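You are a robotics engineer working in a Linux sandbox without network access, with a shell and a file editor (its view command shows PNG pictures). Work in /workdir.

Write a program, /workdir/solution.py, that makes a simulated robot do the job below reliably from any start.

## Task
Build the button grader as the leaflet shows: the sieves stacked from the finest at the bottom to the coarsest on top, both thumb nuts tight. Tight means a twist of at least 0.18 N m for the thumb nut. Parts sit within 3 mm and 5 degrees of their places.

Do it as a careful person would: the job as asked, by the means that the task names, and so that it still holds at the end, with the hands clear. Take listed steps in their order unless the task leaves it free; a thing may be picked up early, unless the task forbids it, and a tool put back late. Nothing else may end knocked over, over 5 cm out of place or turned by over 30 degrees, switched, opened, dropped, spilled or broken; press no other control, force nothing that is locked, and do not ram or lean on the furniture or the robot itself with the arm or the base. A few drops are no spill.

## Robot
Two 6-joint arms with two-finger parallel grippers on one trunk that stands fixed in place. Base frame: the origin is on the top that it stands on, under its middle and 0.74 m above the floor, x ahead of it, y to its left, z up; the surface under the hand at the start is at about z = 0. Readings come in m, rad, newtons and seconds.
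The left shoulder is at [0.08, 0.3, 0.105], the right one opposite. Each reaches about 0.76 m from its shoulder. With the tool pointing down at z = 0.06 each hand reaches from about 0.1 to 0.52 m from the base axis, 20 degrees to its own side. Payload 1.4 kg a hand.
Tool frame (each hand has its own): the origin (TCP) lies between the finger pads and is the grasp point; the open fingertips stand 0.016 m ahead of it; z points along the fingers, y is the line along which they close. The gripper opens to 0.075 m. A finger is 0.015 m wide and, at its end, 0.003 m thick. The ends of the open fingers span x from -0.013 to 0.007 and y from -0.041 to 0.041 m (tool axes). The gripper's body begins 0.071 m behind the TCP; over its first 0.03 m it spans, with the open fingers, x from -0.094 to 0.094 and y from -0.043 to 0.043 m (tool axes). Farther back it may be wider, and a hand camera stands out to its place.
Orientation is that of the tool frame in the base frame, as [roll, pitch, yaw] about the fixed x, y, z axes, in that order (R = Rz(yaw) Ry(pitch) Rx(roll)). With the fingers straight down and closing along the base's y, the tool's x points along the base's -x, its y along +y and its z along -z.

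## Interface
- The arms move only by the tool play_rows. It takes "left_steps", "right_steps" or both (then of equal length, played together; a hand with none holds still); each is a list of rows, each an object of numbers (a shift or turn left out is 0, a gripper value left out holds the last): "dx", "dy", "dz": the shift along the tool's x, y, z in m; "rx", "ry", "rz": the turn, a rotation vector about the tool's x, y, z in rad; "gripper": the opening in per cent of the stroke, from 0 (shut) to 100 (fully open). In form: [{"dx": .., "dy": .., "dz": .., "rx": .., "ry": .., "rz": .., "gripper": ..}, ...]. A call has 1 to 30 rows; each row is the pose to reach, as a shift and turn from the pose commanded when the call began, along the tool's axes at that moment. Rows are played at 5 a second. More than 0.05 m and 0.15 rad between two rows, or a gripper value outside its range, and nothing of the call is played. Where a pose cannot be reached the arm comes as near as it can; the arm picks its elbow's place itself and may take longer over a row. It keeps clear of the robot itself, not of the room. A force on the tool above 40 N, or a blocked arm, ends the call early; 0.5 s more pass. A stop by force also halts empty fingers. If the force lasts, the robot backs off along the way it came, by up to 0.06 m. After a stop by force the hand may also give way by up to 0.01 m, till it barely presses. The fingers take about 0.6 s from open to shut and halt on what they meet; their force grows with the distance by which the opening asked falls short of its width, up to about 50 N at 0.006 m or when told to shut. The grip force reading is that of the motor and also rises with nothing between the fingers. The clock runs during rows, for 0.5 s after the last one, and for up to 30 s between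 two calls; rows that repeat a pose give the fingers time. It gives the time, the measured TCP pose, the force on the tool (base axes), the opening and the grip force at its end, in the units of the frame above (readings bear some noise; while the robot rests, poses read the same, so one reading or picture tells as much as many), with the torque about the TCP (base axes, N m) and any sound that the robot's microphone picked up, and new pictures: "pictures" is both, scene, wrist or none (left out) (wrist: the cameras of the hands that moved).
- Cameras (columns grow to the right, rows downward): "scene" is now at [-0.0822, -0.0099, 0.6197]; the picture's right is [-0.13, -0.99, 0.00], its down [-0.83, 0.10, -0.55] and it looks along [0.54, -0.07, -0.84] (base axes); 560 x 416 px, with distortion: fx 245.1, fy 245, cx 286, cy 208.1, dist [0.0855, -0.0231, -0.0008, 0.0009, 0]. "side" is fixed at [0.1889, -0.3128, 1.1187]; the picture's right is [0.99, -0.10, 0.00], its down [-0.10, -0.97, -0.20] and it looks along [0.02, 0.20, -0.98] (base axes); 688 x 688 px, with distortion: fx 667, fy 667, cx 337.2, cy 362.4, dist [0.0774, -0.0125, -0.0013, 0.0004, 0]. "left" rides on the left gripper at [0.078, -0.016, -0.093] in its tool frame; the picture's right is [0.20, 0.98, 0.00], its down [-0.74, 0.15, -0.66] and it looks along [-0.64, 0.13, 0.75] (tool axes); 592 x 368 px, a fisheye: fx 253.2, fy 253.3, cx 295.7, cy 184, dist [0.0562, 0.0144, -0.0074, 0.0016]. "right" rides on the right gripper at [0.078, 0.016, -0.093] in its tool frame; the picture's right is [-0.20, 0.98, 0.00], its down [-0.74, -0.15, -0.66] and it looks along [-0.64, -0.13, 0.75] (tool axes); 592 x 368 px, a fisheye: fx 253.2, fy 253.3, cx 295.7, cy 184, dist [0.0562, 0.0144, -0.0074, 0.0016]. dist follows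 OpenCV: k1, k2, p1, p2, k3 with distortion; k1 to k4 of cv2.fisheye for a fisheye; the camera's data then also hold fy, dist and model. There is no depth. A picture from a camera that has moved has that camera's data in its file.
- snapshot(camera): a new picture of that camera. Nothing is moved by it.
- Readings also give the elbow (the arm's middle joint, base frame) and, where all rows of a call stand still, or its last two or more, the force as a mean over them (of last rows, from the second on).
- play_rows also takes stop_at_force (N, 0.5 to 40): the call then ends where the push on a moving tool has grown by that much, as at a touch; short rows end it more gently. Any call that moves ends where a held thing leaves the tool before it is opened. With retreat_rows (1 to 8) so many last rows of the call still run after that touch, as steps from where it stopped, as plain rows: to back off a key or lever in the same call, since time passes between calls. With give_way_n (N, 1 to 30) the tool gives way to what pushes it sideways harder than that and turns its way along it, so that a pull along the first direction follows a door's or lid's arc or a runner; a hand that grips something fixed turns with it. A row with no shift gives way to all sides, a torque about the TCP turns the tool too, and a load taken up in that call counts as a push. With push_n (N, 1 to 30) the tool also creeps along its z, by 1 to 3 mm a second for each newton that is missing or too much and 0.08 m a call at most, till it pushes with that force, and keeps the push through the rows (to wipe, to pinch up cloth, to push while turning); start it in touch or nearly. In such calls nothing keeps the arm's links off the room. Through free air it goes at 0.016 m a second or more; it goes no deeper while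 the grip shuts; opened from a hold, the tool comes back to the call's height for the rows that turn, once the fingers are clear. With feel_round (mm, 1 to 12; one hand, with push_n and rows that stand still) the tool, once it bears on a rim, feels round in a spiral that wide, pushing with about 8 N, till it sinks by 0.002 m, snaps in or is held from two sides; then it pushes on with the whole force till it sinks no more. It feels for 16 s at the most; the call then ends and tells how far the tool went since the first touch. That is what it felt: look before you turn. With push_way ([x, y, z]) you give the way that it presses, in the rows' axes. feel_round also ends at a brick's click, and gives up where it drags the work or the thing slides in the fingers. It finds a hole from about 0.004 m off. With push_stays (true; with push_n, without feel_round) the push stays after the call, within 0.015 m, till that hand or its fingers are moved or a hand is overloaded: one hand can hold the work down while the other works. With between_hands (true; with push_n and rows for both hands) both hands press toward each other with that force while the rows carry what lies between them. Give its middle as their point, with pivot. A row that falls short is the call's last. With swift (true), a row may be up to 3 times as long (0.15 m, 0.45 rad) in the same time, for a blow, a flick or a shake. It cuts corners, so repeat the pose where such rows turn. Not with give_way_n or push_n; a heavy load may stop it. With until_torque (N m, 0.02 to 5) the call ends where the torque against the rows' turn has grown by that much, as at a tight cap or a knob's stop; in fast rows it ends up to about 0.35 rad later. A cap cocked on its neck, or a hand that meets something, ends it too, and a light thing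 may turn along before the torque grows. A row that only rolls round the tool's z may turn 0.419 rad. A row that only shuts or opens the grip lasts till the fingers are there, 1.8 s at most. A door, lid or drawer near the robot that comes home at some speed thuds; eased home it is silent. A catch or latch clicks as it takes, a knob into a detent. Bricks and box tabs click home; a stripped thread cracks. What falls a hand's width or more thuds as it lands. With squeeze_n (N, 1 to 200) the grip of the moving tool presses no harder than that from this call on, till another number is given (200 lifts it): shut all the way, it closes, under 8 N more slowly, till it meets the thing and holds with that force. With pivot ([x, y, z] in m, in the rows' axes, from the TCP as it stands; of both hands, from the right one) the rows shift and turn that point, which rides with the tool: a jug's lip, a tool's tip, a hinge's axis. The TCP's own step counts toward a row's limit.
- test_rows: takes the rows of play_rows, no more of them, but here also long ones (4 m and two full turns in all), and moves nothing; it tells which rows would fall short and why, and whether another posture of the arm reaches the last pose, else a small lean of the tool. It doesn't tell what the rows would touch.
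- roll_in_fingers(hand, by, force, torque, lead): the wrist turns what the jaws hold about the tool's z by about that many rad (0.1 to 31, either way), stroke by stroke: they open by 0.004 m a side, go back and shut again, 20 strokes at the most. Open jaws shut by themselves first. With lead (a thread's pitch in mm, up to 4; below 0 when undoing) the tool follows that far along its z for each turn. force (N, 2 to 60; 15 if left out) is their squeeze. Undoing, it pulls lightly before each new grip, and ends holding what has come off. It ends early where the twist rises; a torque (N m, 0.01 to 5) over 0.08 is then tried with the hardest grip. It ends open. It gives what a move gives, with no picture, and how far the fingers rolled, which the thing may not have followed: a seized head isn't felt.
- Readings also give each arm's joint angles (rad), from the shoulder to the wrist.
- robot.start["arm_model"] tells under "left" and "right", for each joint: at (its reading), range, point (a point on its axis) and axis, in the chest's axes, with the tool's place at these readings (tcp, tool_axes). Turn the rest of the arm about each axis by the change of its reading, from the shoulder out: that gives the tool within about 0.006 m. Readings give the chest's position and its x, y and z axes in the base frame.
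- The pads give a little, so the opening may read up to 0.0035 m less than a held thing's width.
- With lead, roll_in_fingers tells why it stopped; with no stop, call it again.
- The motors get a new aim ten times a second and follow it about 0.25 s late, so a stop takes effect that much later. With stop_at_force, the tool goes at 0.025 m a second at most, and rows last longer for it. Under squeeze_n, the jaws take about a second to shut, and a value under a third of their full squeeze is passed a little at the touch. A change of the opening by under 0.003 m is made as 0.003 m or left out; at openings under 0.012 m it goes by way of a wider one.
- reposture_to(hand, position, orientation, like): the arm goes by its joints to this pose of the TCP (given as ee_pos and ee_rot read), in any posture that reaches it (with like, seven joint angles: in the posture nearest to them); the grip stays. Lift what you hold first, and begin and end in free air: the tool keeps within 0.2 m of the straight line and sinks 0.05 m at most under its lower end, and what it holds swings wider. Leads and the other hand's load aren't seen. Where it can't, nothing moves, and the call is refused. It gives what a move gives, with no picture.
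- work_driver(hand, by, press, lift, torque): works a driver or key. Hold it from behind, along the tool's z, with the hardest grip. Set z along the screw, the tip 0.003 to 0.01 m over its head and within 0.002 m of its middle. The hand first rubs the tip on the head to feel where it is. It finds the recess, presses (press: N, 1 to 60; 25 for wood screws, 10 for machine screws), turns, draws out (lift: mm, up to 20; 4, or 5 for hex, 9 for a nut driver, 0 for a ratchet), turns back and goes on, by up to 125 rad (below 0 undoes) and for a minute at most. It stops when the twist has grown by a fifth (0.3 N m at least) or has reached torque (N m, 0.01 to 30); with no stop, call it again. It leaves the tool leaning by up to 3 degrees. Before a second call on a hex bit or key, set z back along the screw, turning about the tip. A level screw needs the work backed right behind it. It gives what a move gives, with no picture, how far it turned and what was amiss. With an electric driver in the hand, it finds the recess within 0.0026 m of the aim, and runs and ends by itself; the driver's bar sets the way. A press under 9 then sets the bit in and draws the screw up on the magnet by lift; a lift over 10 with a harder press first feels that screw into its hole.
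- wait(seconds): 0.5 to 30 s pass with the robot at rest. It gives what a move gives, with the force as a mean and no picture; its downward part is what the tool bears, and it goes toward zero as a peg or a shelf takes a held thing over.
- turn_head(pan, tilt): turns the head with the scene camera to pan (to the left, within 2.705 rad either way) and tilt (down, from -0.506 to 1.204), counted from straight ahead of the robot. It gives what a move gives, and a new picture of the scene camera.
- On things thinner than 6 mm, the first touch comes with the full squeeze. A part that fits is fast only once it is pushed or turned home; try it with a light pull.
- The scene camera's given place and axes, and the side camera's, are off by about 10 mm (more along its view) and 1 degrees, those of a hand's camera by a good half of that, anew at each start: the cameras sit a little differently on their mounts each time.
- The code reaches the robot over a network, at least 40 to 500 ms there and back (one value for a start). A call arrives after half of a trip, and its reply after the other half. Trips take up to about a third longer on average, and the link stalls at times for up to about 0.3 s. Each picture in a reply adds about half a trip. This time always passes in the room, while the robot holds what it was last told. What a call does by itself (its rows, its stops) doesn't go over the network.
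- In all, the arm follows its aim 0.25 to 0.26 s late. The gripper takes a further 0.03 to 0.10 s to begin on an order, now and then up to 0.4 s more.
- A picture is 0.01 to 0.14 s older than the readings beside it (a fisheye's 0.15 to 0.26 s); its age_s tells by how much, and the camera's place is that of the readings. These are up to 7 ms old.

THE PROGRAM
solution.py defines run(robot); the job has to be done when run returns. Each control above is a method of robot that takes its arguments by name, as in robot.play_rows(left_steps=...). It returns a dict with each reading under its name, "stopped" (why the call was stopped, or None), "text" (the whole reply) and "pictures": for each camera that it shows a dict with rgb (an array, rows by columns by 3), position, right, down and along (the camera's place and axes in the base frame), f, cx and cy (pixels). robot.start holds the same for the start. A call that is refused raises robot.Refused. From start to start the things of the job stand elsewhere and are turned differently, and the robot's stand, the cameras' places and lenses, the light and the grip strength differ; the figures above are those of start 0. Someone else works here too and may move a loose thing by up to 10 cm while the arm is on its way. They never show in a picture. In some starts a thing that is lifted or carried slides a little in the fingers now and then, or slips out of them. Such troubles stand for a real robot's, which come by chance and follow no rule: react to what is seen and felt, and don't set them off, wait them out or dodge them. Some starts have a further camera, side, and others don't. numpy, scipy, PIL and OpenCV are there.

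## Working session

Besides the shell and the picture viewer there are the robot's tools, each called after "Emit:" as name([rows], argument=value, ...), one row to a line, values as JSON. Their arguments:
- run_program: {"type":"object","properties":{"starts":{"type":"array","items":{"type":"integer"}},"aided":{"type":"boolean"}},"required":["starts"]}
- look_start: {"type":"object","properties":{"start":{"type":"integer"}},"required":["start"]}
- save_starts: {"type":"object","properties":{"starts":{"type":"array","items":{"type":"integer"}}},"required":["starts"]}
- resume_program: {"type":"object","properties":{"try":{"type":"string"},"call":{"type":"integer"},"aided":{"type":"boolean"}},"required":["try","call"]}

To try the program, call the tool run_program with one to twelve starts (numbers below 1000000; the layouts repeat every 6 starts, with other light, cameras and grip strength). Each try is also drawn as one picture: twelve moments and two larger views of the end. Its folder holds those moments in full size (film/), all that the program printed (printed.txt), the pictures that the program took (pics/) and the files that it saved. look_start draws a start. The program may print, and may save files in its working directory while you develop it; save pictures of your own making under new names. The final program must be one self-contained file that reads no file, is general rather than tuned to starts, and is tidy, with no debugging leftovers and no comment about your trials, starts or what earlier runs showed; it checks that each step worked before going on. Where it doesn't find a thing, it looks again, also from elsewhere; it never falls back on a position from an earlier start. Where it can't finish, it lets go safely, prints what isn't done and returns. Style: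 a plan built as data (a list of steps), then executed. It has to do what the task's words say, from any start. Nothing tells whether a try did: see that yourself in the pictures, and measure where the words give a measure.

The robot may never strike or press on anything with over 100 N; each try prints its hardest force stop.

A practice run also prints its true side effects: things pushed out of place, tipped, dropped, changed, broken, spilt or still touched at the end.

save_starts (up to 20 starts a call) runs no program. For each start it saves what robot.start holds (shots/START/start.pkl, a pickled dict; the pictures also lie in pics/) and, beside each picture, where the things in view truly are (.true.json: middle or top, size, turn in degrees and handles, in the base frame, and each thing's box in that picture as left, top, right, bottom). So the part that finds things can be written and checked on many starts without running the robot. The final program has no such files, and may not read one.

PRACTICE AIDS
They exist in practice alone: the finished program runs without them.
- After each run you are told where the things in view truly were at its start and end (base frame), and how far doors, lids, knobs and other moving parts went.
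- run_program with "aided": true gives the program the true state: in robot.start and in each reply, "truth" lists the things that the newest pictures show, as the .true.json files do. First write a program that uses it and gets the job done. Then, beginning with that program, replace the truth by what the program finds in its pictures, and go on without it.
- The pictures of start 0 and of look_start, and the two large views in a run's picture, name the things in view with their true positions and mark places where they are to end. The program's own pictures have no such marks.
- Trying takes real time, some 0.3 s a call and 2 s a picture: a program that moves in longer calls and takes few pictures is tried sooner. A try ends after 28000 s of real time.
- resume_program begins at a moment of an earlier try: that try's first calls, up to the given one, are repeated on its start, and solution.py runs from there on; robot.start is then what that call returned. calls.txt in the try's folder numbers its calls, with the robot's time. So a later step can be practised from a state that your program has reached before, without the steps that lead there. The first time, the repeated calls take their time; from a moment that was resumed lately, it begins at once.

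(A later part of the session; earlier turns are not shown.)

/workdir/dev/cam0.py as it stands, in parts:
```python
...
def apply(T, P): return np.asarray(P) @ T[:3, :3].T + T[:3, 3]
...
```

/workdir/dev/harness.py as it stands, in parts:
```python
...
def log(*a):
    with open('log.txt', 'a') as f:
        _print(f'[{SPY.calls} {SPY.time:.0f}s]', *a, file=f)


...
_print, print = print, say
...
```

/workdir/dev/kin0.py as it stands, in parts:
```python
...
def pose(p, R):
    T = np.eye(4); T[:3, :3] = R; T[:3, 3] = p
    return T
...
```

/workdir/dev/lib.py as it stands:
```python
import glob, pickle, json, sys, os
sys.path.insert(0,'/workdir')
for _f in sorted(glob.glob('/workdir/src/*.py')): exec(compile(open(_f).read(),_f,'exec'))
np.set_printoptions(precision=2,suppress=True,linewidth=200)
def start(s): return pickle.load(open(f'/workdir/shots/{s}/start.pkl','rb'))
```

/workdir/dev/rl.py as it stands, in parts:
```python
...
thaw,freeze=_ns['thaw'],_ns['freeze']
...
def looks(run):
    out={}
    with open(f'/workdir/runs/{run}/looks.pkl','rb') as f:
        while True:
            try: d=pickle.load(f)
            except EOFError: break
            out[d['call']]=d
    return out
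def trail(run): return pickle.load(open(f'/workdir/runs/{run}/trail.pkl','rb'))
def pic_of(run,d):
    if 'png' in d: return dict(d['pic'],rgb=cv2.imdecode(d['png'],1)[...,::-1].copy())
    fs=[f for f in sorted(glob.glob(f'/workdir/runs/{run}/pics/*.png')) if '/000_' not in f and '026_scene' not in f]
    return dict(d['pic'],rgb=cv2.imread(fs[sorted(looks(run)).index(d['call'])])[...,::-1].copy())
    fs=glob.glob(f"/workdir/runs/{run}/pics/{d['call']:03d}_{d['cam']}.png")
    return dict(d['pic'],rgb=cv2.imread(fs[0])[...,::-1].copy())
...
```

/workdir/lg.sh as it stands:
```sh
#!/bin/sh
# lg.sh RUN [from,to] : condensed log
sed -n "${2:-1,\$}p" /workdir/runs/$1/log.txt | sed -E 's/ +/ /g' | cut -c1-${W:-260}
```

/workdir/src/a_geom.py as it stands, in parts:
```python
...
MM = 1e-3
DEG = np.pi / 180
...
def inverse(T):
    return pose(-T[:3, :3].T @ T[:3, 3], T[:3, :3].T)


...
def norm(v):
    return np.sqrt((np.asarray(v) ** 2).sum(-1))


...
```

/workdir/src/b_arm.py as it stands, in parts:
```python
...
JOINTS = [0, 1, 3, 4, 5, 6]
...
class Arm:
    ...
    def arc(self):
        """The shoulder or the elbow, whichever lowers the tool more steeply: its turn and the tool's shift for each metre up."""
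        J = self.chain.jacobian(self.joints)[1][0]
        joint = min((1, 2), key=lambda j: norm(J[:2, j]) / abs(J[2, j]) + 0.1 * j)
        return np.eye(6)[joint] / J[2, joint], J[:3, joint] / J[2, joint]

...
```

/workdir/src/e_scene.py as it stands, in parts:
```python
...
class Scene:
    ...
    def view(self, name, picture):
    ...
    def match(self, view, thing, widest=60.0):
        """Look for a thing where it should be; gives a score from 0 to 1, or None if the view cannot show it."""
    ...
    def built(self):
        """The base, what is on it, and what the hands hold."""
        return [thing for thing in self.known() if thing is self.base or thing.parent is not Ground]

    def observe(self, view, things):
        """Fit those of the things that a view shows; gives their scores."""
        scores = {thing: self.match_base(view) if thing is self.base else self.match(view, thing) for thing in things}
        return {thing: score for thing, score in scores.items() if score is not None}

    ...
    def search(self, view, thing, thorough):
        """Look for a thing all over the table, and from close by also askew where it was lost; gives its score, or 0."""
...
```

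View /workdir/view/m.png

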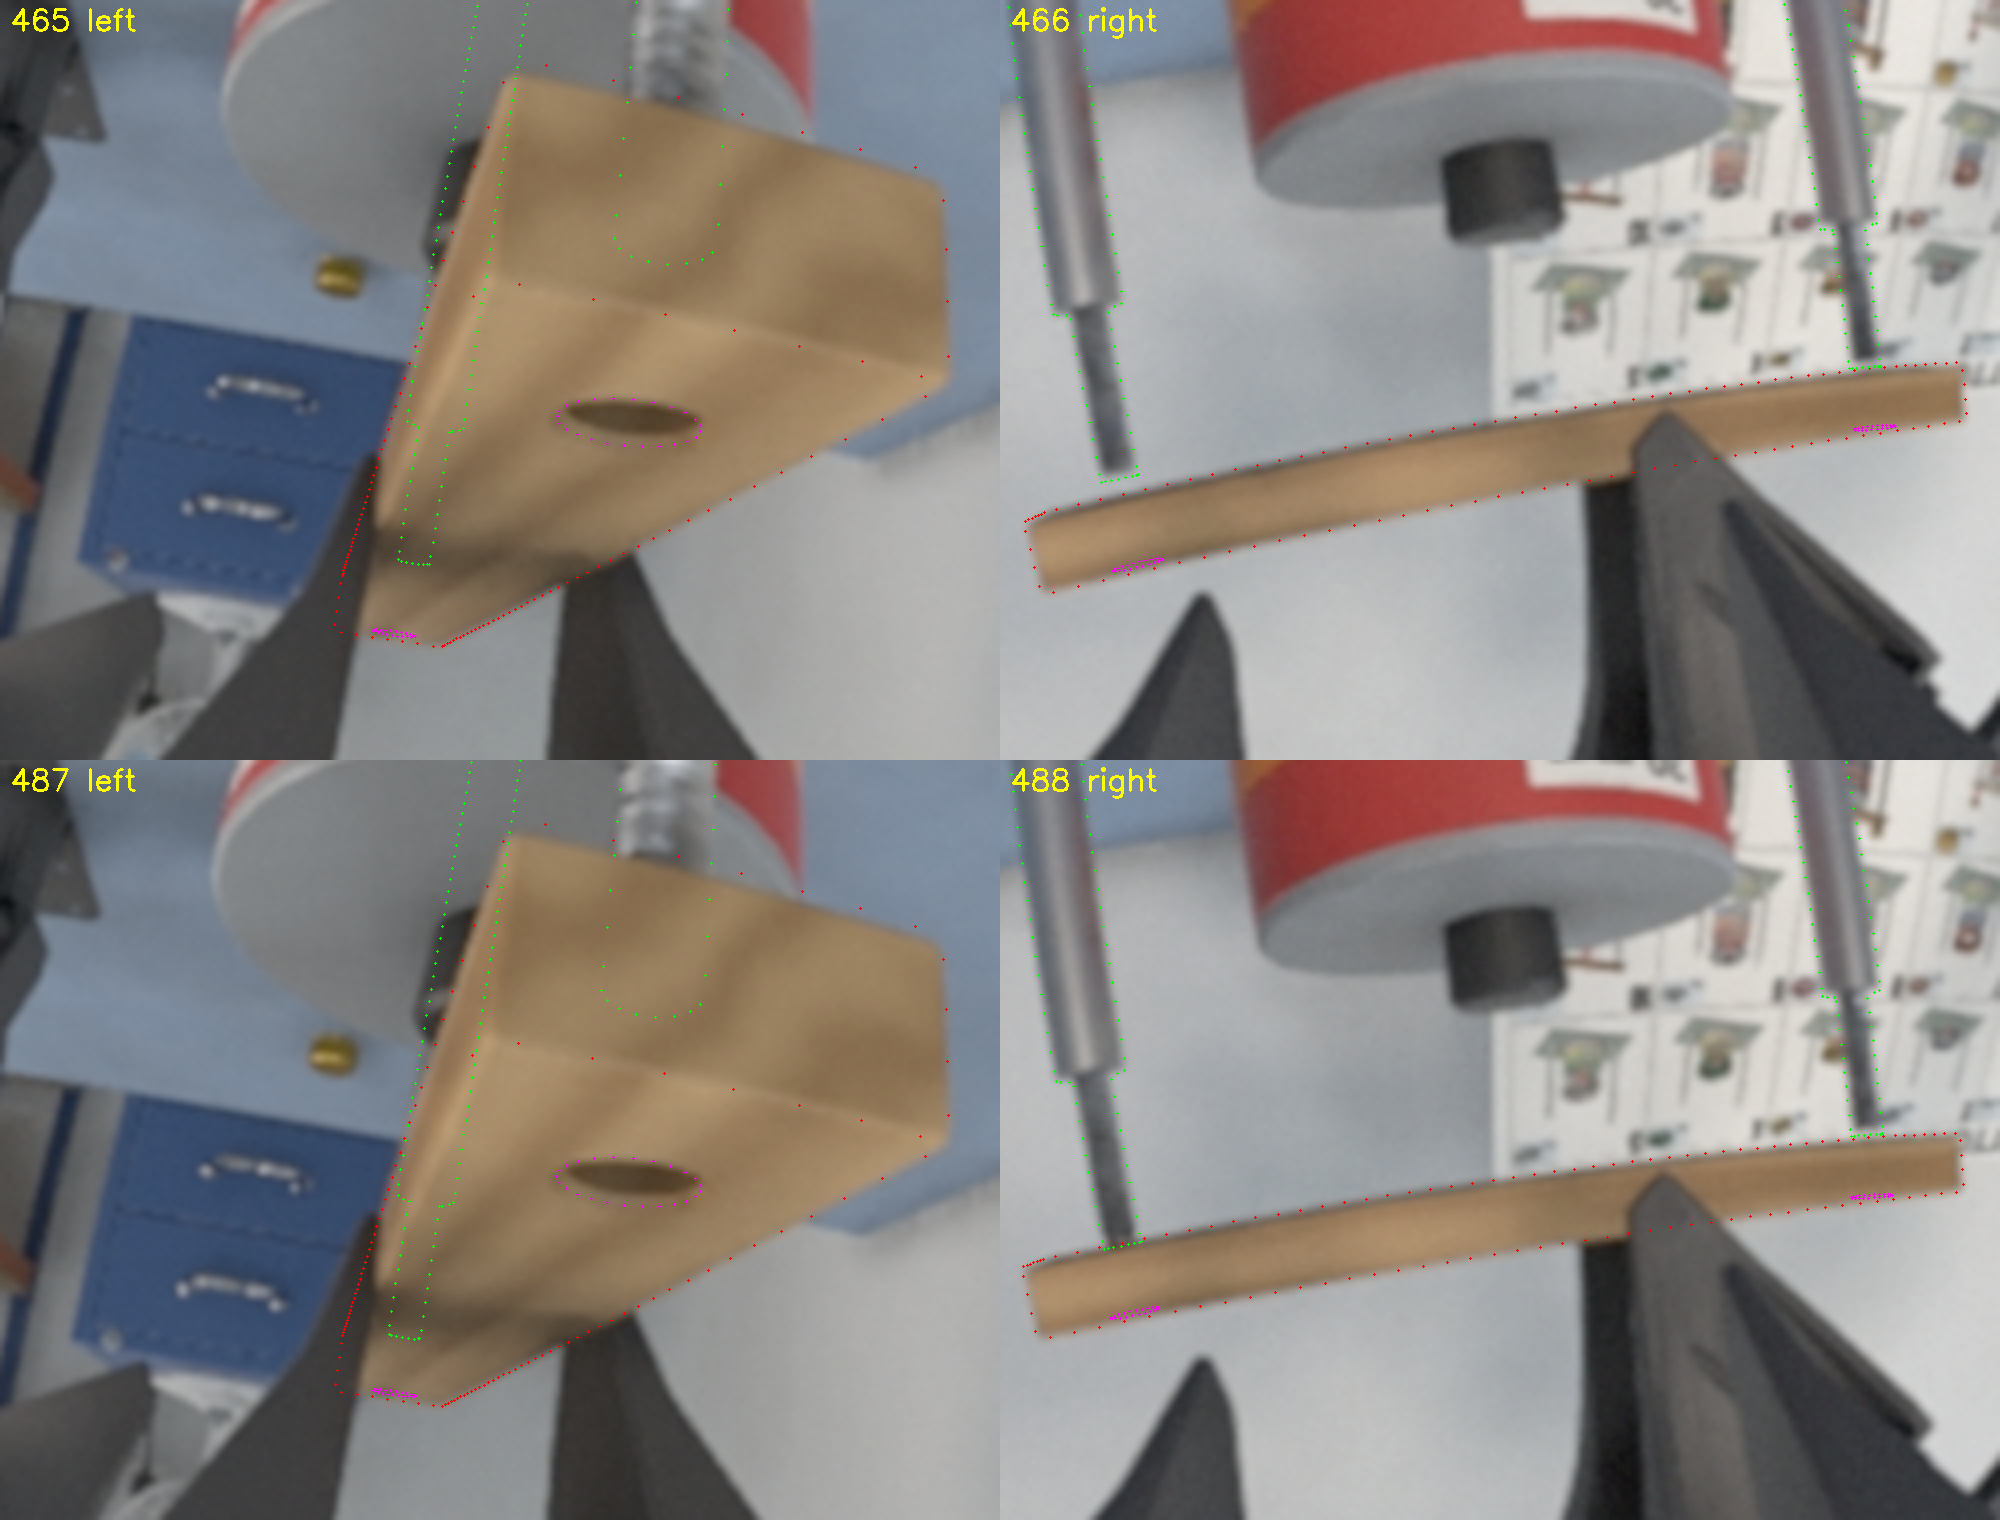

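```bash
cd /workdir && cat > dev/bt.py <<'E'
from rl import *
import re
np.set_printoptions(precision=1,suppress=True,linewidth=220,floatmode='fixed')
for run in sys.argv[2:]:
    L=looks(run); T={t[0]:t for t in trail(run)}
    step=None
    print('==',run)
    for line in open(f'/workdir/runs/{run}/log.txt'):
        m=re.search(r'STEP (\d+)',line)
        if m: step=int(m.group(1))
        m=re.match(r'\[(\d+) \d+s\]\s+tried (\S+) (\S+)',line)
        if not m or str(step) not in sys.argv[1].split(','): continue
        c=int(m.group(1)); d=L[c]; w=thaw(d['state']); p=pic_of(run,d); v=w.scene.view(d['cam'],p)
        w.scene.observe(v,w.scene.built())
        arm=[a for a in w.arms.values() if a.held][0]; th=arm.held
        rel=inverse(w.base.pose)@th.pose
        if th.name=='bar': hs=[(apply(rel,np.array([x*np.sign(rel[0,0]),0,0])*MM)/MM-(x,0,237)) for x in (-86,86)]
        else: hs=[rel[:3,3]/MM-(86*np.sign(rel[0,3]),0,237)]
        k=max(k for k in T if k<c and T[k][1]=='play_rows'); k0=max(j for j in T if j<k and arm.name+'_joint angles' in T[j][3])
        dq=(np.array(T[k][3][arm.name+'_joint angles'])-T[k0][3][arm.name+'_joint angles'])[JOINTS]/DEG
        df=np.array(T[c-2][3][arm.name+'_wrist_force'])-T[k0][3][arm.name+'_wrist_force']
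        tr=[t for t in d['truth'] if norm(np.array(t['centre'])-th.pose[:3,3])<0.02 and t['name'] in('clamp bar','rubber washer')]
        print(c,m.group(2),*hs,'arc',np.round(inverse(w.base.pose)[:3,:3]@arm.arc()[1],2)[:2].tolist(),'dq',dq,'lag',round(arm.lag[1]/DEG,1),round(arm.lag[2]/DEG,1),'df',df,tr and (tr[0]['foot_top_z'][0],tr[0]['tilt']))
E
python3 dev/bt.py 11 030_start24 030_start25 030_start27 030_start28 030_start29 030_start31 030_start32 030_start33 030_start34 030_start35 030_start26 2>&1 | cut -c1-200
```

```text
== 030_start24
381 6.0 [ 0.6  0.1 -0.0] [0.5 0.7 2.6] arc [0.32, 0.26] dq [0.0 0.3 0.0 0.0 0.0 0.0] lag 1.8 -0.2 df [-4.8  5.0 -3.0] (0.237, 1)
413 6.0 [-0.8 -0.0 -2.8] [-0.8  0.1  0.2] arc [0.32, 0.25] dq [ 0.0  0.9 -0.1  0.1  0.0  0.0] lag 1.4 0.0 df [-2.9  2.1 -1.6] (0.234, 1)
439 6.0 [ 1.2  1.4 -1.0] [1.2 1.0 1.1] arc [0.32, 0.26] dq [0.1 0.6 0.0 0.0 0.1 0.0] lag 1.6 0.2 df [-6.8  6.3 -4.7] (0.236, 1)
452 6.0 [-1.0  0.7 -2.1] [-1.1  1.2  0.6] arc [0.32, 0.25] dq [0.0 0.7 0.0 0.0 0.0 0.0] lag 1.7 -0.0 df [0.2 1.4 1.5] (0.235, 1)
465 6.0 [0.8 0.1 0.3] [ 0.8 -0.3  1.3] arc [0.32, 0.26] dq [-0.1  0.5  0.0 -0.1 -0.1  0.0] lag 1.8 0.0 df [-1.7  2.1  1.7] (0.238, 1)
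474 6.0 [-0.9  0.8 -1.7] [-1.0  1.6  0.2] arc [0.32, 0.25] dq [ 0.1  0.4  0.4 -0.4  0.2  0.0] lag 1.9 0.7 df [-3.5  5.7 -1.4] (0.236, 1)
493 6.0 [-1.1 -1.0 -3.1] [-1.2 -0.6 -0.7] arc [0.31, 0.25] dq [0.1 1.0 0.0 0.0 0.0 0.0] lag 1.6 -0.1 df [-2.3  3.9  0.6] (0.234, 1)
497 11.0 [-1.1 -1.6 -6.7] [-1.1 -0.9 -2.8] arc [0.31, 0.25] dq [0.0 0.4 0.0 0.2 0.1 0.0] lag 2.6 0.0 df [-1.3  1.6  2.0] (0.23, 1)
538 6.0 [-0.3 -0.3 -3.1] [-0.3 -0.2 -0.5] arc [0.32, 0.28] dq [0.0 0.9 0.0 0.1 0.0 0.0] lag 1.5 0.0 df [-6.5  3.9 -6.3] (0.234, 1)
552 6.0 [ 0.5 -0.0 -8.1] [ 0.5  0.2 -5.3] arc [0.31, 0.27] dq [ 0.0 -0.1  2.2 -0.7  0.0  0.0] lag 0.4 0.7 df [ 1.3 -4.1  5.5] (0.229, 1)
556 11.0 [  0.4  -0.1 -10.8] [ 0.3  0.2 -7.6] arc [0.3, 0.27] dq [ 0.1  0.1  0.4 -0.2  0.0  0.0] lag 1.4 0.3 df [-4.9  6.6 -6.3] (0.226, 1)
== 030_start25
418 6.0 [-0.5 -0.3 -5.1] [-0.5 -0.2 -7.8] arc [0.26, -0.23] dq [-0.1  0.0  2.2 -0.8  0.1 -0.5] lag 0.2 0.6 df [-1.0  0.7 -0.7] (0.229, 2)
422 11.0 [-0.8 -0.3 -9.8] [ -0.8  -0.0 -13.8] arc [0.28, -0.24] dq [ 0.1 -0.1  1.1 -0.5  0.0 -0.1] lag 0.3 0.5 df [ 2.9 -0.1  3.2] (0.223, 2)
== 030_start27
393 6.0 [-0.7 -0.1 -3.5] [-0.7  0.2 -5.6] arc [0.25, -0.26] dq [ 0.1 -0.1  1.8 -0.4  0.0  0.0] lag -0.0 1.1 df [0.8 1.8 3.0] (0.232, 1)
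397 11.0 [-0.8 -0.0 -9.1] [ -0.8  -0.0 -12.4] arc [0.26, -0.27] dq [-0.1  0.0  1.3 -0.7  0.0  0.0] lag 0.1 0.9 df [1.7 0.6 2.2] (0.225, 1)
== 030_start28
498 6.0 [-0.2  0.0 -4.4] [-0.2  0.8 -3.9] arc [0.25, 0.39] dq [-0.1 -0.2  1.7 -0.6 -0.2  0.1] lag -0.6 1.0 df [ 0.5 -0.3 -1.1] (0.234, 0)
502 11.0 [-1.6  0.3 -7.8] [-1.6  0.6 -7.1] arc [0.25, 0.38] dq [ 0.0  0.7  0.1  0.0 -0.4  0.0] lag 1.4 0.9 df [-7.6  3.3 -4.3] (0.23, 1)
== 030_start29
433 6.0 [-0.4  0.5 -4.1] [-0.5  1.1 -7.7] arc [0.2, -0.33] dq [-0.1  0.0  1.6 -0.4  0.0  0.0] lag 0.0 0.9 df [1.7 2.0 4.4] (0.229, 1)
437 11.0 [-0.5  0.6 -7.6] [ -0.5   1.3 -11.7] arc [-0.26, 0.42] dq [ 0.0  0.0  0.8 -0.5  0.0  0.0] lag 0.1 1.0 df [ 0.2 -0.3 -0.2] (0.225, 2)
== 030_start31
387 6.0 [ 1.6  0.5 -0.8] [ 1.6  2.0 -1.5] arc [0.24, -0.24] dq [ 0.0 -0.4  1.3 -0.8 -0.4 -0.1] lag -0.3 1.3 df [ 0.5 -0.4 -0.6] (0.236, 1)
391 11.0 [ 1.5  0.6 -2.8] [ 1.5  2.6 -1.6] arc [0.23, -0.24] dq [-0.2 -0.8  1.2 -0.9 -0.3 -0.1] lag 0.6 1.7 df [-0.2 -0.6  3.0] (0.235, 1)
405 6.0 [ 0.2 -0.9 -3.5] [ 0.1 -0.1 -5.2] arc [0.24, -0.25] dq [ 0.0 -0.1  1.5 -0.5  0.0  0.0] lag 0.1 1.3 df [3.6 1.0 7.7] (0.232, 1)
409 11.0 [-0.6 -0.7 -8.9] [ -0.7  -0.1 -11.8] arc [0.25, -0.26] dq [ 0.0  0.0  1.5 -0.7  0.1  0.1] lag 0.2 1.0 df [-1.7  0.5 -2.3] (0.226, 1)
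== 030_start32
507 6.0 [ 0.9  0.1 -0.9] [ 0.9  0.2 -0.2] arc [0.31, 0.26] dq [ 0.0  0.8  0.2 -0.1  0.0  0.0] lag 1.8 -0.1 df [-6.6  4.2 -2.5] (0.237, 1)
535 6.0 [-1.0 -0.5 -3.0] [-1.0 -0.6 -1.9] arc [0.3, 0.26] dq [ 0.0  1.0  0.1 -0.1  0.0  0.1] lag 1.5 -0.2 df [-2.7  1.3  0.5] (0.235, 0)
539 11.0 [-0.9 -0.4 -3.0] [-0.9 -0.7 -2.1] arc [0.3, 0.26] dq [ 0.0  0.0  0.0 -0.1  0.0  0.0] lag 2.7 -0.1 df [0.8 1.9 3.5] (0.235, 0)
552 6.0 [ 1.1 -1.1 -2.0] [ 1.0 -0.8 -0.4] arc [0.31, 0.26] dq [ 0.2  0.8  0.2 -0.2  0.1  0.0] lag 1.6 0.0 df [-2.8  4.3 -2.6] (0.236, 1)
561 6.0 [-2.3  0.4 -1.9] [-2.3  0.5 -1.1] arc [0.3, 0.25] dq [ 0.1  1.6 -0.6  0.1 -0.1  0.2] lag 1.8 -0.9 df [ 0.4 -1.0  2.8] (0.236, 0)
565 11.0 [-2.3  0.5 -1.8] [-2.3  0.5 -0.8] arc [0.3, 0.25] dq [ 0.1  0.4 -0.5  0.5  0.0  0.0] lag 3.0 -0.6 df [-3.2  3.8  0.5] (0.236, 0)
579 6.0 [ 1.1 -1.5 -1.9] [ 1.1 -1.3  0.2] arc [0.31, 0.26] dq [ 0.0  0.5  0.1 -0.1  0.1  0.0] lag 1.6 -0.2 df [-1.9  1.6 -0.5] (0.236, 1)
593 6.0 [ 0.7  2.0 -0.6] [ 0.7  1.9 -0.0] arc [0.31, 0.26] dq [ 0.0  0.7  0.1 -0.1  0.0  0.0] lag 1.8 -0.4 df [-5.0  3.3 -2.9] (0.237, 0)
607 6.0 [-0.1 -1.1  0.2] [-0.1 -0.9  0.3] arc [0.31, 0.26] dq [ 0.1  0.5  0.1 -0.1  0.1  0.0] lag 1.8 -0.2 df [-3.4  4.0 -0.6] (0.238, 0)
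656 6.0 [-0.0  0.2 -2.3] [-0.0  0.1 -0.3] arc [0.3, 0.24] dq [ 0.1  0.7  0.1 -0.1  0.0  0.0] lag 1.5 -0.0 df [-0.1  0.5  2.0] (0.235, 1)
665 6.0 [ 1.6  2.0 -0.6] [1.6 1.3 1.3] arc [0.31, 0.24] dq [ 0.0  0.8  0.1  0.2 -0.2  0.0] lag 1.7 -1.2 df [-7.0  7.6 -3.7] (0.236, 1)
679 6.0 [ 0.6  0.4 -2.3] [ 0.6  0.1 -1.0] arc [0.3, 0.24] dq [0.1 0.7 0.2 0.0 0.0 0.0] lag 1.3 0.2 df [-6.3  6.6 -5.0] (0.235, 1)
683 11.0 [ -0.1   1.3 -14.4] [-0.2  0.0 -8.6] arc [0.28, 0.22] dq [ 0.1  1.2  0.0  0.5 -0.2 -0.2] lag 1.5 0.0 df [-1.6  1.9  0.2] (0.222, 3)
== 030_start33
401 6.0 [-1.0  0.8 -4.2] [-1.0  0.4 -8.2] arc [0.26, -0.26] dq [ 0.3  0.0  1.8 -0.4  0.1  0.1] lag -0.0 0.7 df [ 2.8 -1.9  3.9] (0.229, 1)
405 11.0 [-1.0  0.7 -7.8] [ -1.1   0.5 -12.7] arc [0.27, -0.26] dq [-0.1  0.0  0.9 -0.5  0.0 -0.1] lag 0.0 0.9 df [-2.1  2.4 -1.1] (0.225, 2)
== 030_start34
539 6.0 [ 0.5  1.4 -5.2] [ 0.4  0.8 -1.9] arc [0.26, 0.39] dq [0.0 0.0 1.3 0.0 0.1 0.0] lag 0.0 1.4 df [ 3.6 -0.5  6.6] (0.232, 1)
543 11.0 [  0.3   0.9 -11.8] [ 0.2  0.0 -6.8] arc [0.25, 0.38] dq [ 0.0  0.6  0.4 -0.1  0.0  0.0] lag 1.6 0.9 df [-2.7  0.5  0.7] (0.225, 2)
== 030_start35
443 6.0 [ 0.1  0.2 -2.7] [ 0.1 -0.2 -2.3] arc [0.2, -0.32] dq [ 0.0 -0.3  1.9 -0.9 -0.1  0.0] lag 0.5 1.2 df [0.8 0.9 5.4] (0.235, 1)
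447 11.0 [  0.2   0.2 -11.3] [  0.2   0.4 -11.5] arc [-0.25, 0.41] dq [ 0.0  0.0  1.8 -1.1 -0.1 -0.1] lag 0.5 0.8 df [ 0.8 -0.2 -3.6] (0.226, 2)
== 030_start26
560 6.0 [ 0.8 -0.3 -2.1] [0.7 0.5 1.4] arc [0.3, 0.26] dq [ 0.1  0.6  0.2 -0.1  0.2  0.0] lag 1.7 0.1 df [-1.0  1.3  3.9] (0.234, 1)
579 6.0 [ 0.6  0.2 -2.7] [0.6 0.4 0.8] arc [0.3, 0.26] dq [ 0.1  0.7  0.1 -0.1  0.1  0.0] lag 1.6 -0.1 df [-5.9  3.8 -1.6] (0.234, 1)
602 6.0 [ 0.8  0.2 -2.0] [0.7 0.5 0.9] arc [0.31, 0.26] dq [ 0.2  0.6  0.1 -0.1  0.3  0.1] lag 1.6 -0.0 df [-3.4  3.9 -0.4] (0.234, 1)
619 6.0 [-1.2  1.0 -1.7] [-1.2  1.0  0.0] arc [0.3, 0.26] dq [0.0 0.7 0.1 0.0 0.0 0.1] lag 1.7 -0.1 df [-3.8  3.5 -2.5] (0.235, 2)
632 6.0 [ 0.7 -1.4 -0.6] [ 0.7 -1.3  1.3] arc [0.3, 0.26] dq [ 0.0  0.6  0.1 -0.1  0.0  0.2] lag 1.7 -0.0 df [-2.7  3.9 -2.2] (0.236, 1)
683 6.0 [ 0.9  2.0 -0.1] [0.9 2.1 1.2] arc [0.31, 0.26] dq [ 0.1  0.5  0.2 -0.1  0.0  0.0] lag 1.8 0.1 df [-2.7  1.2  2.2] (0.237, 1)
719 6.0 [-1.1 -1.1 -1.2] [-1.1 -0.3  0.1] arc [0.3, 0.26] dq [ 0.1  0.8  0.1 -0.1  0.0  0.0] lag 1.6 -0.2 df [-5.9  5.0 -3.4] (0.236, 1)
762 6.0 [0.4 0.1 0.2] [0.4 0.3 0.1] arc [0.3, 0.27] dq [ 0.2  0.6  0.2 -0.1  0.1  0.0] lag 1.8 -0.2 df [-3.7  4.1 -3.1] (0.238, 0)
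780 6.0 [ 0.0  0.6 -1.2] [0.0 0.8 0.2] arc [0.3, 0.27] dq [ 0.1  0.8  0.1 -0.1  0.1  0.0] lag 1.8 -0.2 df [-1.0  2.0  1.2] (0.236, 1)
794 6.0 [ 0.6  0.3 -2.5] [ 0.6 -0.1 -1.2] arc [0.29, 0.27] dq [ 0.0  1.1  0.0 -0.2  0.0  0.0] lag 1.4 -0.1 df [-3.6  3.1 -2.0] (0.235, 1)
798 11.0 [-1.2  0.1 -9.2] [-1.2 -0.5 -6.1] arc [0.28, 0.26] dq [ 0.2  0.8  0.1  0.0 -0.1  0.3] lag 1.9 -0.1 df [ 0.9 -0.6  3.3] (0.228, 2)
```

```bash
cd /workdir && for a in "26 40 106" "30 90 144" "32 150 205"; do set -- $a; echo "== $1"; W=200 ./lg.sh 030_start$1 | awk -F'[][ ]' -v a=$2 -v b=$3 '$2>=a && $2<=b' | grep -v " look " | cut -c1-120; done; echo; W=200 ./lg.sh 030_start34 | awk -F'[][ ]' '$2>=95 && $2<=175' | cut -c1-190; sed -n 1,30p dev/nj.py
```

```text
== 26
[61 108s] hover [ 0.5 4.6 2.4 0.5 -1.3 -0.1]
[64 110s] hover [ 0.6 0.2 3.5 -0.4 -0.2 -0.3]
[68 115s] hover [ 1.2 1.6 2.3 -0.3 0.2 -0.6]
[72 119s] hover [ 1.6 2.3 1.7 -0.1 0.6 -1.2]
[76 123s] hover [-0.0 0.4 2.5 -0.0 1.2 -1.4]
[80 128s] hover [ 1.1 1.7 2.0 0.0 1.3 -1.6]
[84 132s] hover [ 0.7 0.5 2.9 -0.1 1.8 -1.2]
[88 136s] hover [ 0.4 1.0 1.4 0.4 2.1 -1.8]
[92 140s] hover [ 0.0 0.3 1.4 0.3 2.3 -1.8]
[96 145s] hover [ 1.0 1.4 1.6 0.3 2.3 -1.8]
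[100 149s] hover [-0.0 0.3 2.7 0.5 2.9 -1.7]
[104 153s] hover [ 1.1 0.7 1.8 0.6 2.9 -2.5]
[105 155s] Trying to set the pan into the ring: the pan cannot be lined up with its place.
== 30
[98 173s] hover [-0.5 0.5 -6.1 -0.4 0.8 -0.2]
[101 176s] hover [-1.8 -0.4 -5.3 -0.4 0.8 -0.2]
[105 182s] hover [-0.4 0.2 -5.0 0.1 0.8 -0.0]
[109 187s] hover [-0.2 0.2 -5.3 0.1 0.8 0.0]
[113 192s] hover [-0.2 -0.0 -5.3 0.1 0.8 0.1]
[117 198s] hover [-0.1 0.6 -5.3 0.1 0.9 0.4]
[121 203s] hover [-0.0 0.4 -5.0 0.1 0.9 0.3]
[125 209s] hover [-0.1 0.2 -5.1 0.2 0.8 0.3]
[129 214s] hover [-0.3 0.1 -5.4 0.1 0.8 0.5]
[133 219s] hover [ 0.1 0.6 -5.4 0.2 0.9 0.6]
[137 224s] hover [-0.1 0.3 -5.6 0.1 0.8 0.5]
[141 230s] hover [-0.4 0.3 -5.1 0.1 0.8 0.7]
[143 234s] Trying to stack the yellow sieve: the yellow cannot be lined up with its place.
== 32
[164 306s] hover [-9.9 -6.3 3.6 -1.2 -0.2 -1.1]
[167 310s] hover [-1.4 -3.9 4.0 -1.2 -0.9 -0.0]
[171 315s] hover [-3.1 -2.4 3.4 -0.9 -0.3 -0.5]
[175 321s] hover [-2.8 -1.9 2.0 0.1 -0.2 -0.3]
[179 326s] hover [-4.4 -2.4 0.2 0.1 0.1 -0.2]
[182 330s] hover [-8.9 -5.7 -1.5 -1.4 0.2 -0.9]
[185 333s] hover [-2.2 -3.5 -1.1 -1.3 -0.2 -0.1]
[189 338s] hover [-1.6 -0.6 -0.7 -0.0 0.2 -0.2]
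[193 344s] hover [-3.7 -1.6 -0.3 0.6 0.2 -0.4]
[197 349s] hover [-4.5 -1.7 -0.2 0.4 0.0 0.9]
[200 352s] hover [-6.9 -3.8 -2.1 -1.2 0.1 -0.3]
[203 356s] hover [-3.1 -1.3 -0.9 -0.9 0.2 -0.1]
[204 359s] Trying to stack the white sieve: the white cannot be lined up with its place.

[98 163s] look left base:0.74 yellow:0.78 pan:0.55 | yellow [ 5.6 4.1 -0.9] tilt 5.8/6; base [4.9 3.7 0.3] tilt 0.1/0 yaw 0.2;
[98 163s] hover [-1.2 -1.6 2.1 -0.8 -0.3 -0.5]
[102 167s] look left base:0.70 yellow:0.81 pan:0.59 | yellow [ 6.5 4.4 -1.0] tilt 5.4/5; base [4.9 3.6 0.3] tilt 0.1/0 yaw 0.2;
[102 167s] hover [-1.0 -0.9 -0.2 -0.6 0.1 -0.7]
[105 171s] look left base:0.73 yellow:0.80 pan:0.56 | yellow [ 6.3 4.3 -1.1] tilt 5.3/5; base [4.9 3.6 0.3] tilt 0.1/0 yaw 0.2;
[105 171s] hover [-0.9 -0.6 -0.1 -0.4 -0.0 -0.9]
[107 174s] down [-0.8 -2.4 1.9 -1.6 -0.6 -1.0]
[112 182s] drawn [-2.2 -2.5 2.9 -1.3 -0.9 -1.1]
[114 183s] look left base:0.73 yellow:0.79 | yellow [ 6.3 3.8 -1.5] tilt 5.6/5; base [4.9 3.6 0.3] tilt 0.1/0 yaw 0.2;
[114 183s] seen [-2.1 -2.4 2.8 -1.3 -0.8 -1.1]
[118 188s] look left base:0.74 yellow:0.78 | yellow [ 6.2 4.3 -0.8] tilt 5.6/5; base [4.8 3.7 0.3] tilt 0.1/0 yaw 0.2;
[118 188s] hover [-1.6 -2.0 -2.2 -0.7 0.0 -0.2]
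[122 192s] look left base:0.71 yellow:0.80 pan:0.50 | yellow [ 6.4 4.4 -1.4] tilt 4.8/5; base [4.7 3.8 0.3] tilt 0.1/0 yaw 0.2;
[122 192s] hover [ 0.1 0.2 -0.3 0.1 -0.1 -0.3]
[124 195s] down [-0.0 -1.2 -1.1 -1.1 -0.7 -0.4]
[129 202s] drawn [-1.5 -1.3 -0.4 -0.6 -1.0 -0.4]
[131 204s] look left base:0.70 yellow:0.79 pan:0.37 | yellow [ 6.5 3.8 -1.0] tilt 4.9/5; base [4.7 3.8 0.3] tilt 0.1/0 yaw 0.2;
[131 204s] seen [-1.2 -1.3 -0.2 -0.6 -1.0 -0.4]
[134 207s] look left base:0.74 yellow:0.80 pan:0.53 | base [4.6 4.0 0.3] tilt 0.1/0 yaw 0.0; yellow [ 4.9 3.8 -0.8] tilt 2.4/2;
[134 207s] sits [ 1.3 -0.2 1.7] 2.39 3.81 0.8
[136 211s] Trying to stack the yellow sieve: the yellow does not sit right.
[136 211s] chose 4.84 left 150.0 [ -6.4 -48.5 29.1 0.0 0.0 0.0]
[139 216s] look left base:0.78 yellow:0.83 | base [4.9 4.4 0.3] tilt 0.1/0 yaw 0.3; yellow [ 4.9 4.2 -0.1] tilt 2.2/2;
[142 220s] look left base:0.71 yellow:0.77 pan:0.26 | base [5.0 4.3 0.3] tilt 0.1/0 yaw 0.2; yellow [ 4.5 4.3 -0.0] tilt 2.2/2;
[145 223s] look left base:0.57 yellow:0.80 pan:0.45 | base [4.8 4.4 0.3] tilt 0.1/0 yaw 0.2; yellow [ 4.1 4.3 -0.0] tilt 2.4/2;
[151 232s] look left base:0.68 yellow:0.72 | yellow [ 6.4 3.8 -1.1] tilt 2.8/3; base [4.9 4.5 0.3] tilt 0.1/0 yaw 0.2;
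[154 236s] look left base:0.63 yellow:0.81 | yellow [ 6.7 3.7 -1.0] tilt 5.5/5; base [4.9 4.4 0.3] tilt 0.1/0 yaw 0.3;
[157 239s] look left base:0.62 yellow:0.80 | yellow [ 6.6 4.0 -1.0] tilt 5.2/5; base [4.8 4.4 0.3] tilt 0.1/0 yaw 0.3;
[157 239s] hover [-1.0 -1.9 -1.4 -0.6 -0.2 -0.2]
[160 243s] look left base:0.58 yellow:0.79 pan:0.57 | yellow [ 6.3 4.3 -1.4] tilt 5.4/5; base [4.8 4.4 0.3] tilt 0.1/0 yaw 0.3;
[160 243s] hover [ 0.5 -1.0 0.2 -0.3 -0.5 0.1]
[162 247s] down [ 1.4 -2.6 3.3 -1.7 -1.1 -0.1]
[164 250s] drawn [-0.4 -0.5 0.6 -0.8 -0.3 0.3]
[166 251s] look left base:0.57 yellow:0.81 | yellow [ 6.5 3.9 -1.6] tilt 5.8/6; base [4.9 4.4 0.3] tilt 0.1/0 yaw 0.3;
[166 251s] seen [-0.4 -0.3 1.1 -0.7 -0.4 0.3]
[169 255s] look left base:0.57 yellow:0.82 | base [4.7 4.4 0.3] tilt 0.1/0 yaw 0.3; yellow [ 4.6 4.3 -0.4] tilt 0.1/0;
[169 255s] sits [0.2 0.9 0.1] 0.21 0.27 0.82
[171 260s] STEP 5 stack the green sieve t=260 pics=43 cpu=36 real=654
[171 260s] chose 5.0 right 155.0 [-5.5 48.5 29.7 0.0 0.0 0.0]
[175 272s] look right base:0.78 green:0.75 | base [4.6 3.8 0.3] tilt 0.1/0 yaw 0.3; green [ 8.2 1.4 -0.3] tilt 0.0/0;
from rl import *
np.set_printoptions(precision=2,floatmode='fixed',suppress=True,linewidth=240)
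run,a,b,hand=sys.argv[1],int(sys.argv[2]),int(sys.argv[3]),sys.argv[4]
L=looks(run); w=thaw(L[min(L)]['state']); arm=w.arms[hand]; T=trail(run)
cmd=None; prev=None
# rebuild commanded pose from the state saved at looks
for c,name,kw,r in T:
    if c in L:
        x=thaw(L[c]['state']).arms[hand] if a-12<=c<=b else None
        if x is not None: cmd=x.motors+x.lag; prev=x.motors
    if name=='play_rows' and hand+'_steps' in kw and cmd is not None and c<=b:
        S=arm.chain.forward(cmd); rows=kw[hand+'_steps']
        P=np.array([S@twist(np.array([row[k] for k in ('dx','dy','dz','rx','ry','rz')])) for row in rows])
        q=arm.chain.solve(P,cmd)[0]; arm.read(r)
        if c>=a: print(c,len(rows),'lag0',(cmd-prev)/DEG,'peak',(q[min(1,len(q)-1)]-prev)/DEG,'end',(q[-1]-prev)/DEG,'moved',(arm.motors-prev)/DEG,'F',arm.force.round(0),r.get('stopped') or '')
        cmd=q[-1]; prev=arm.motors
```

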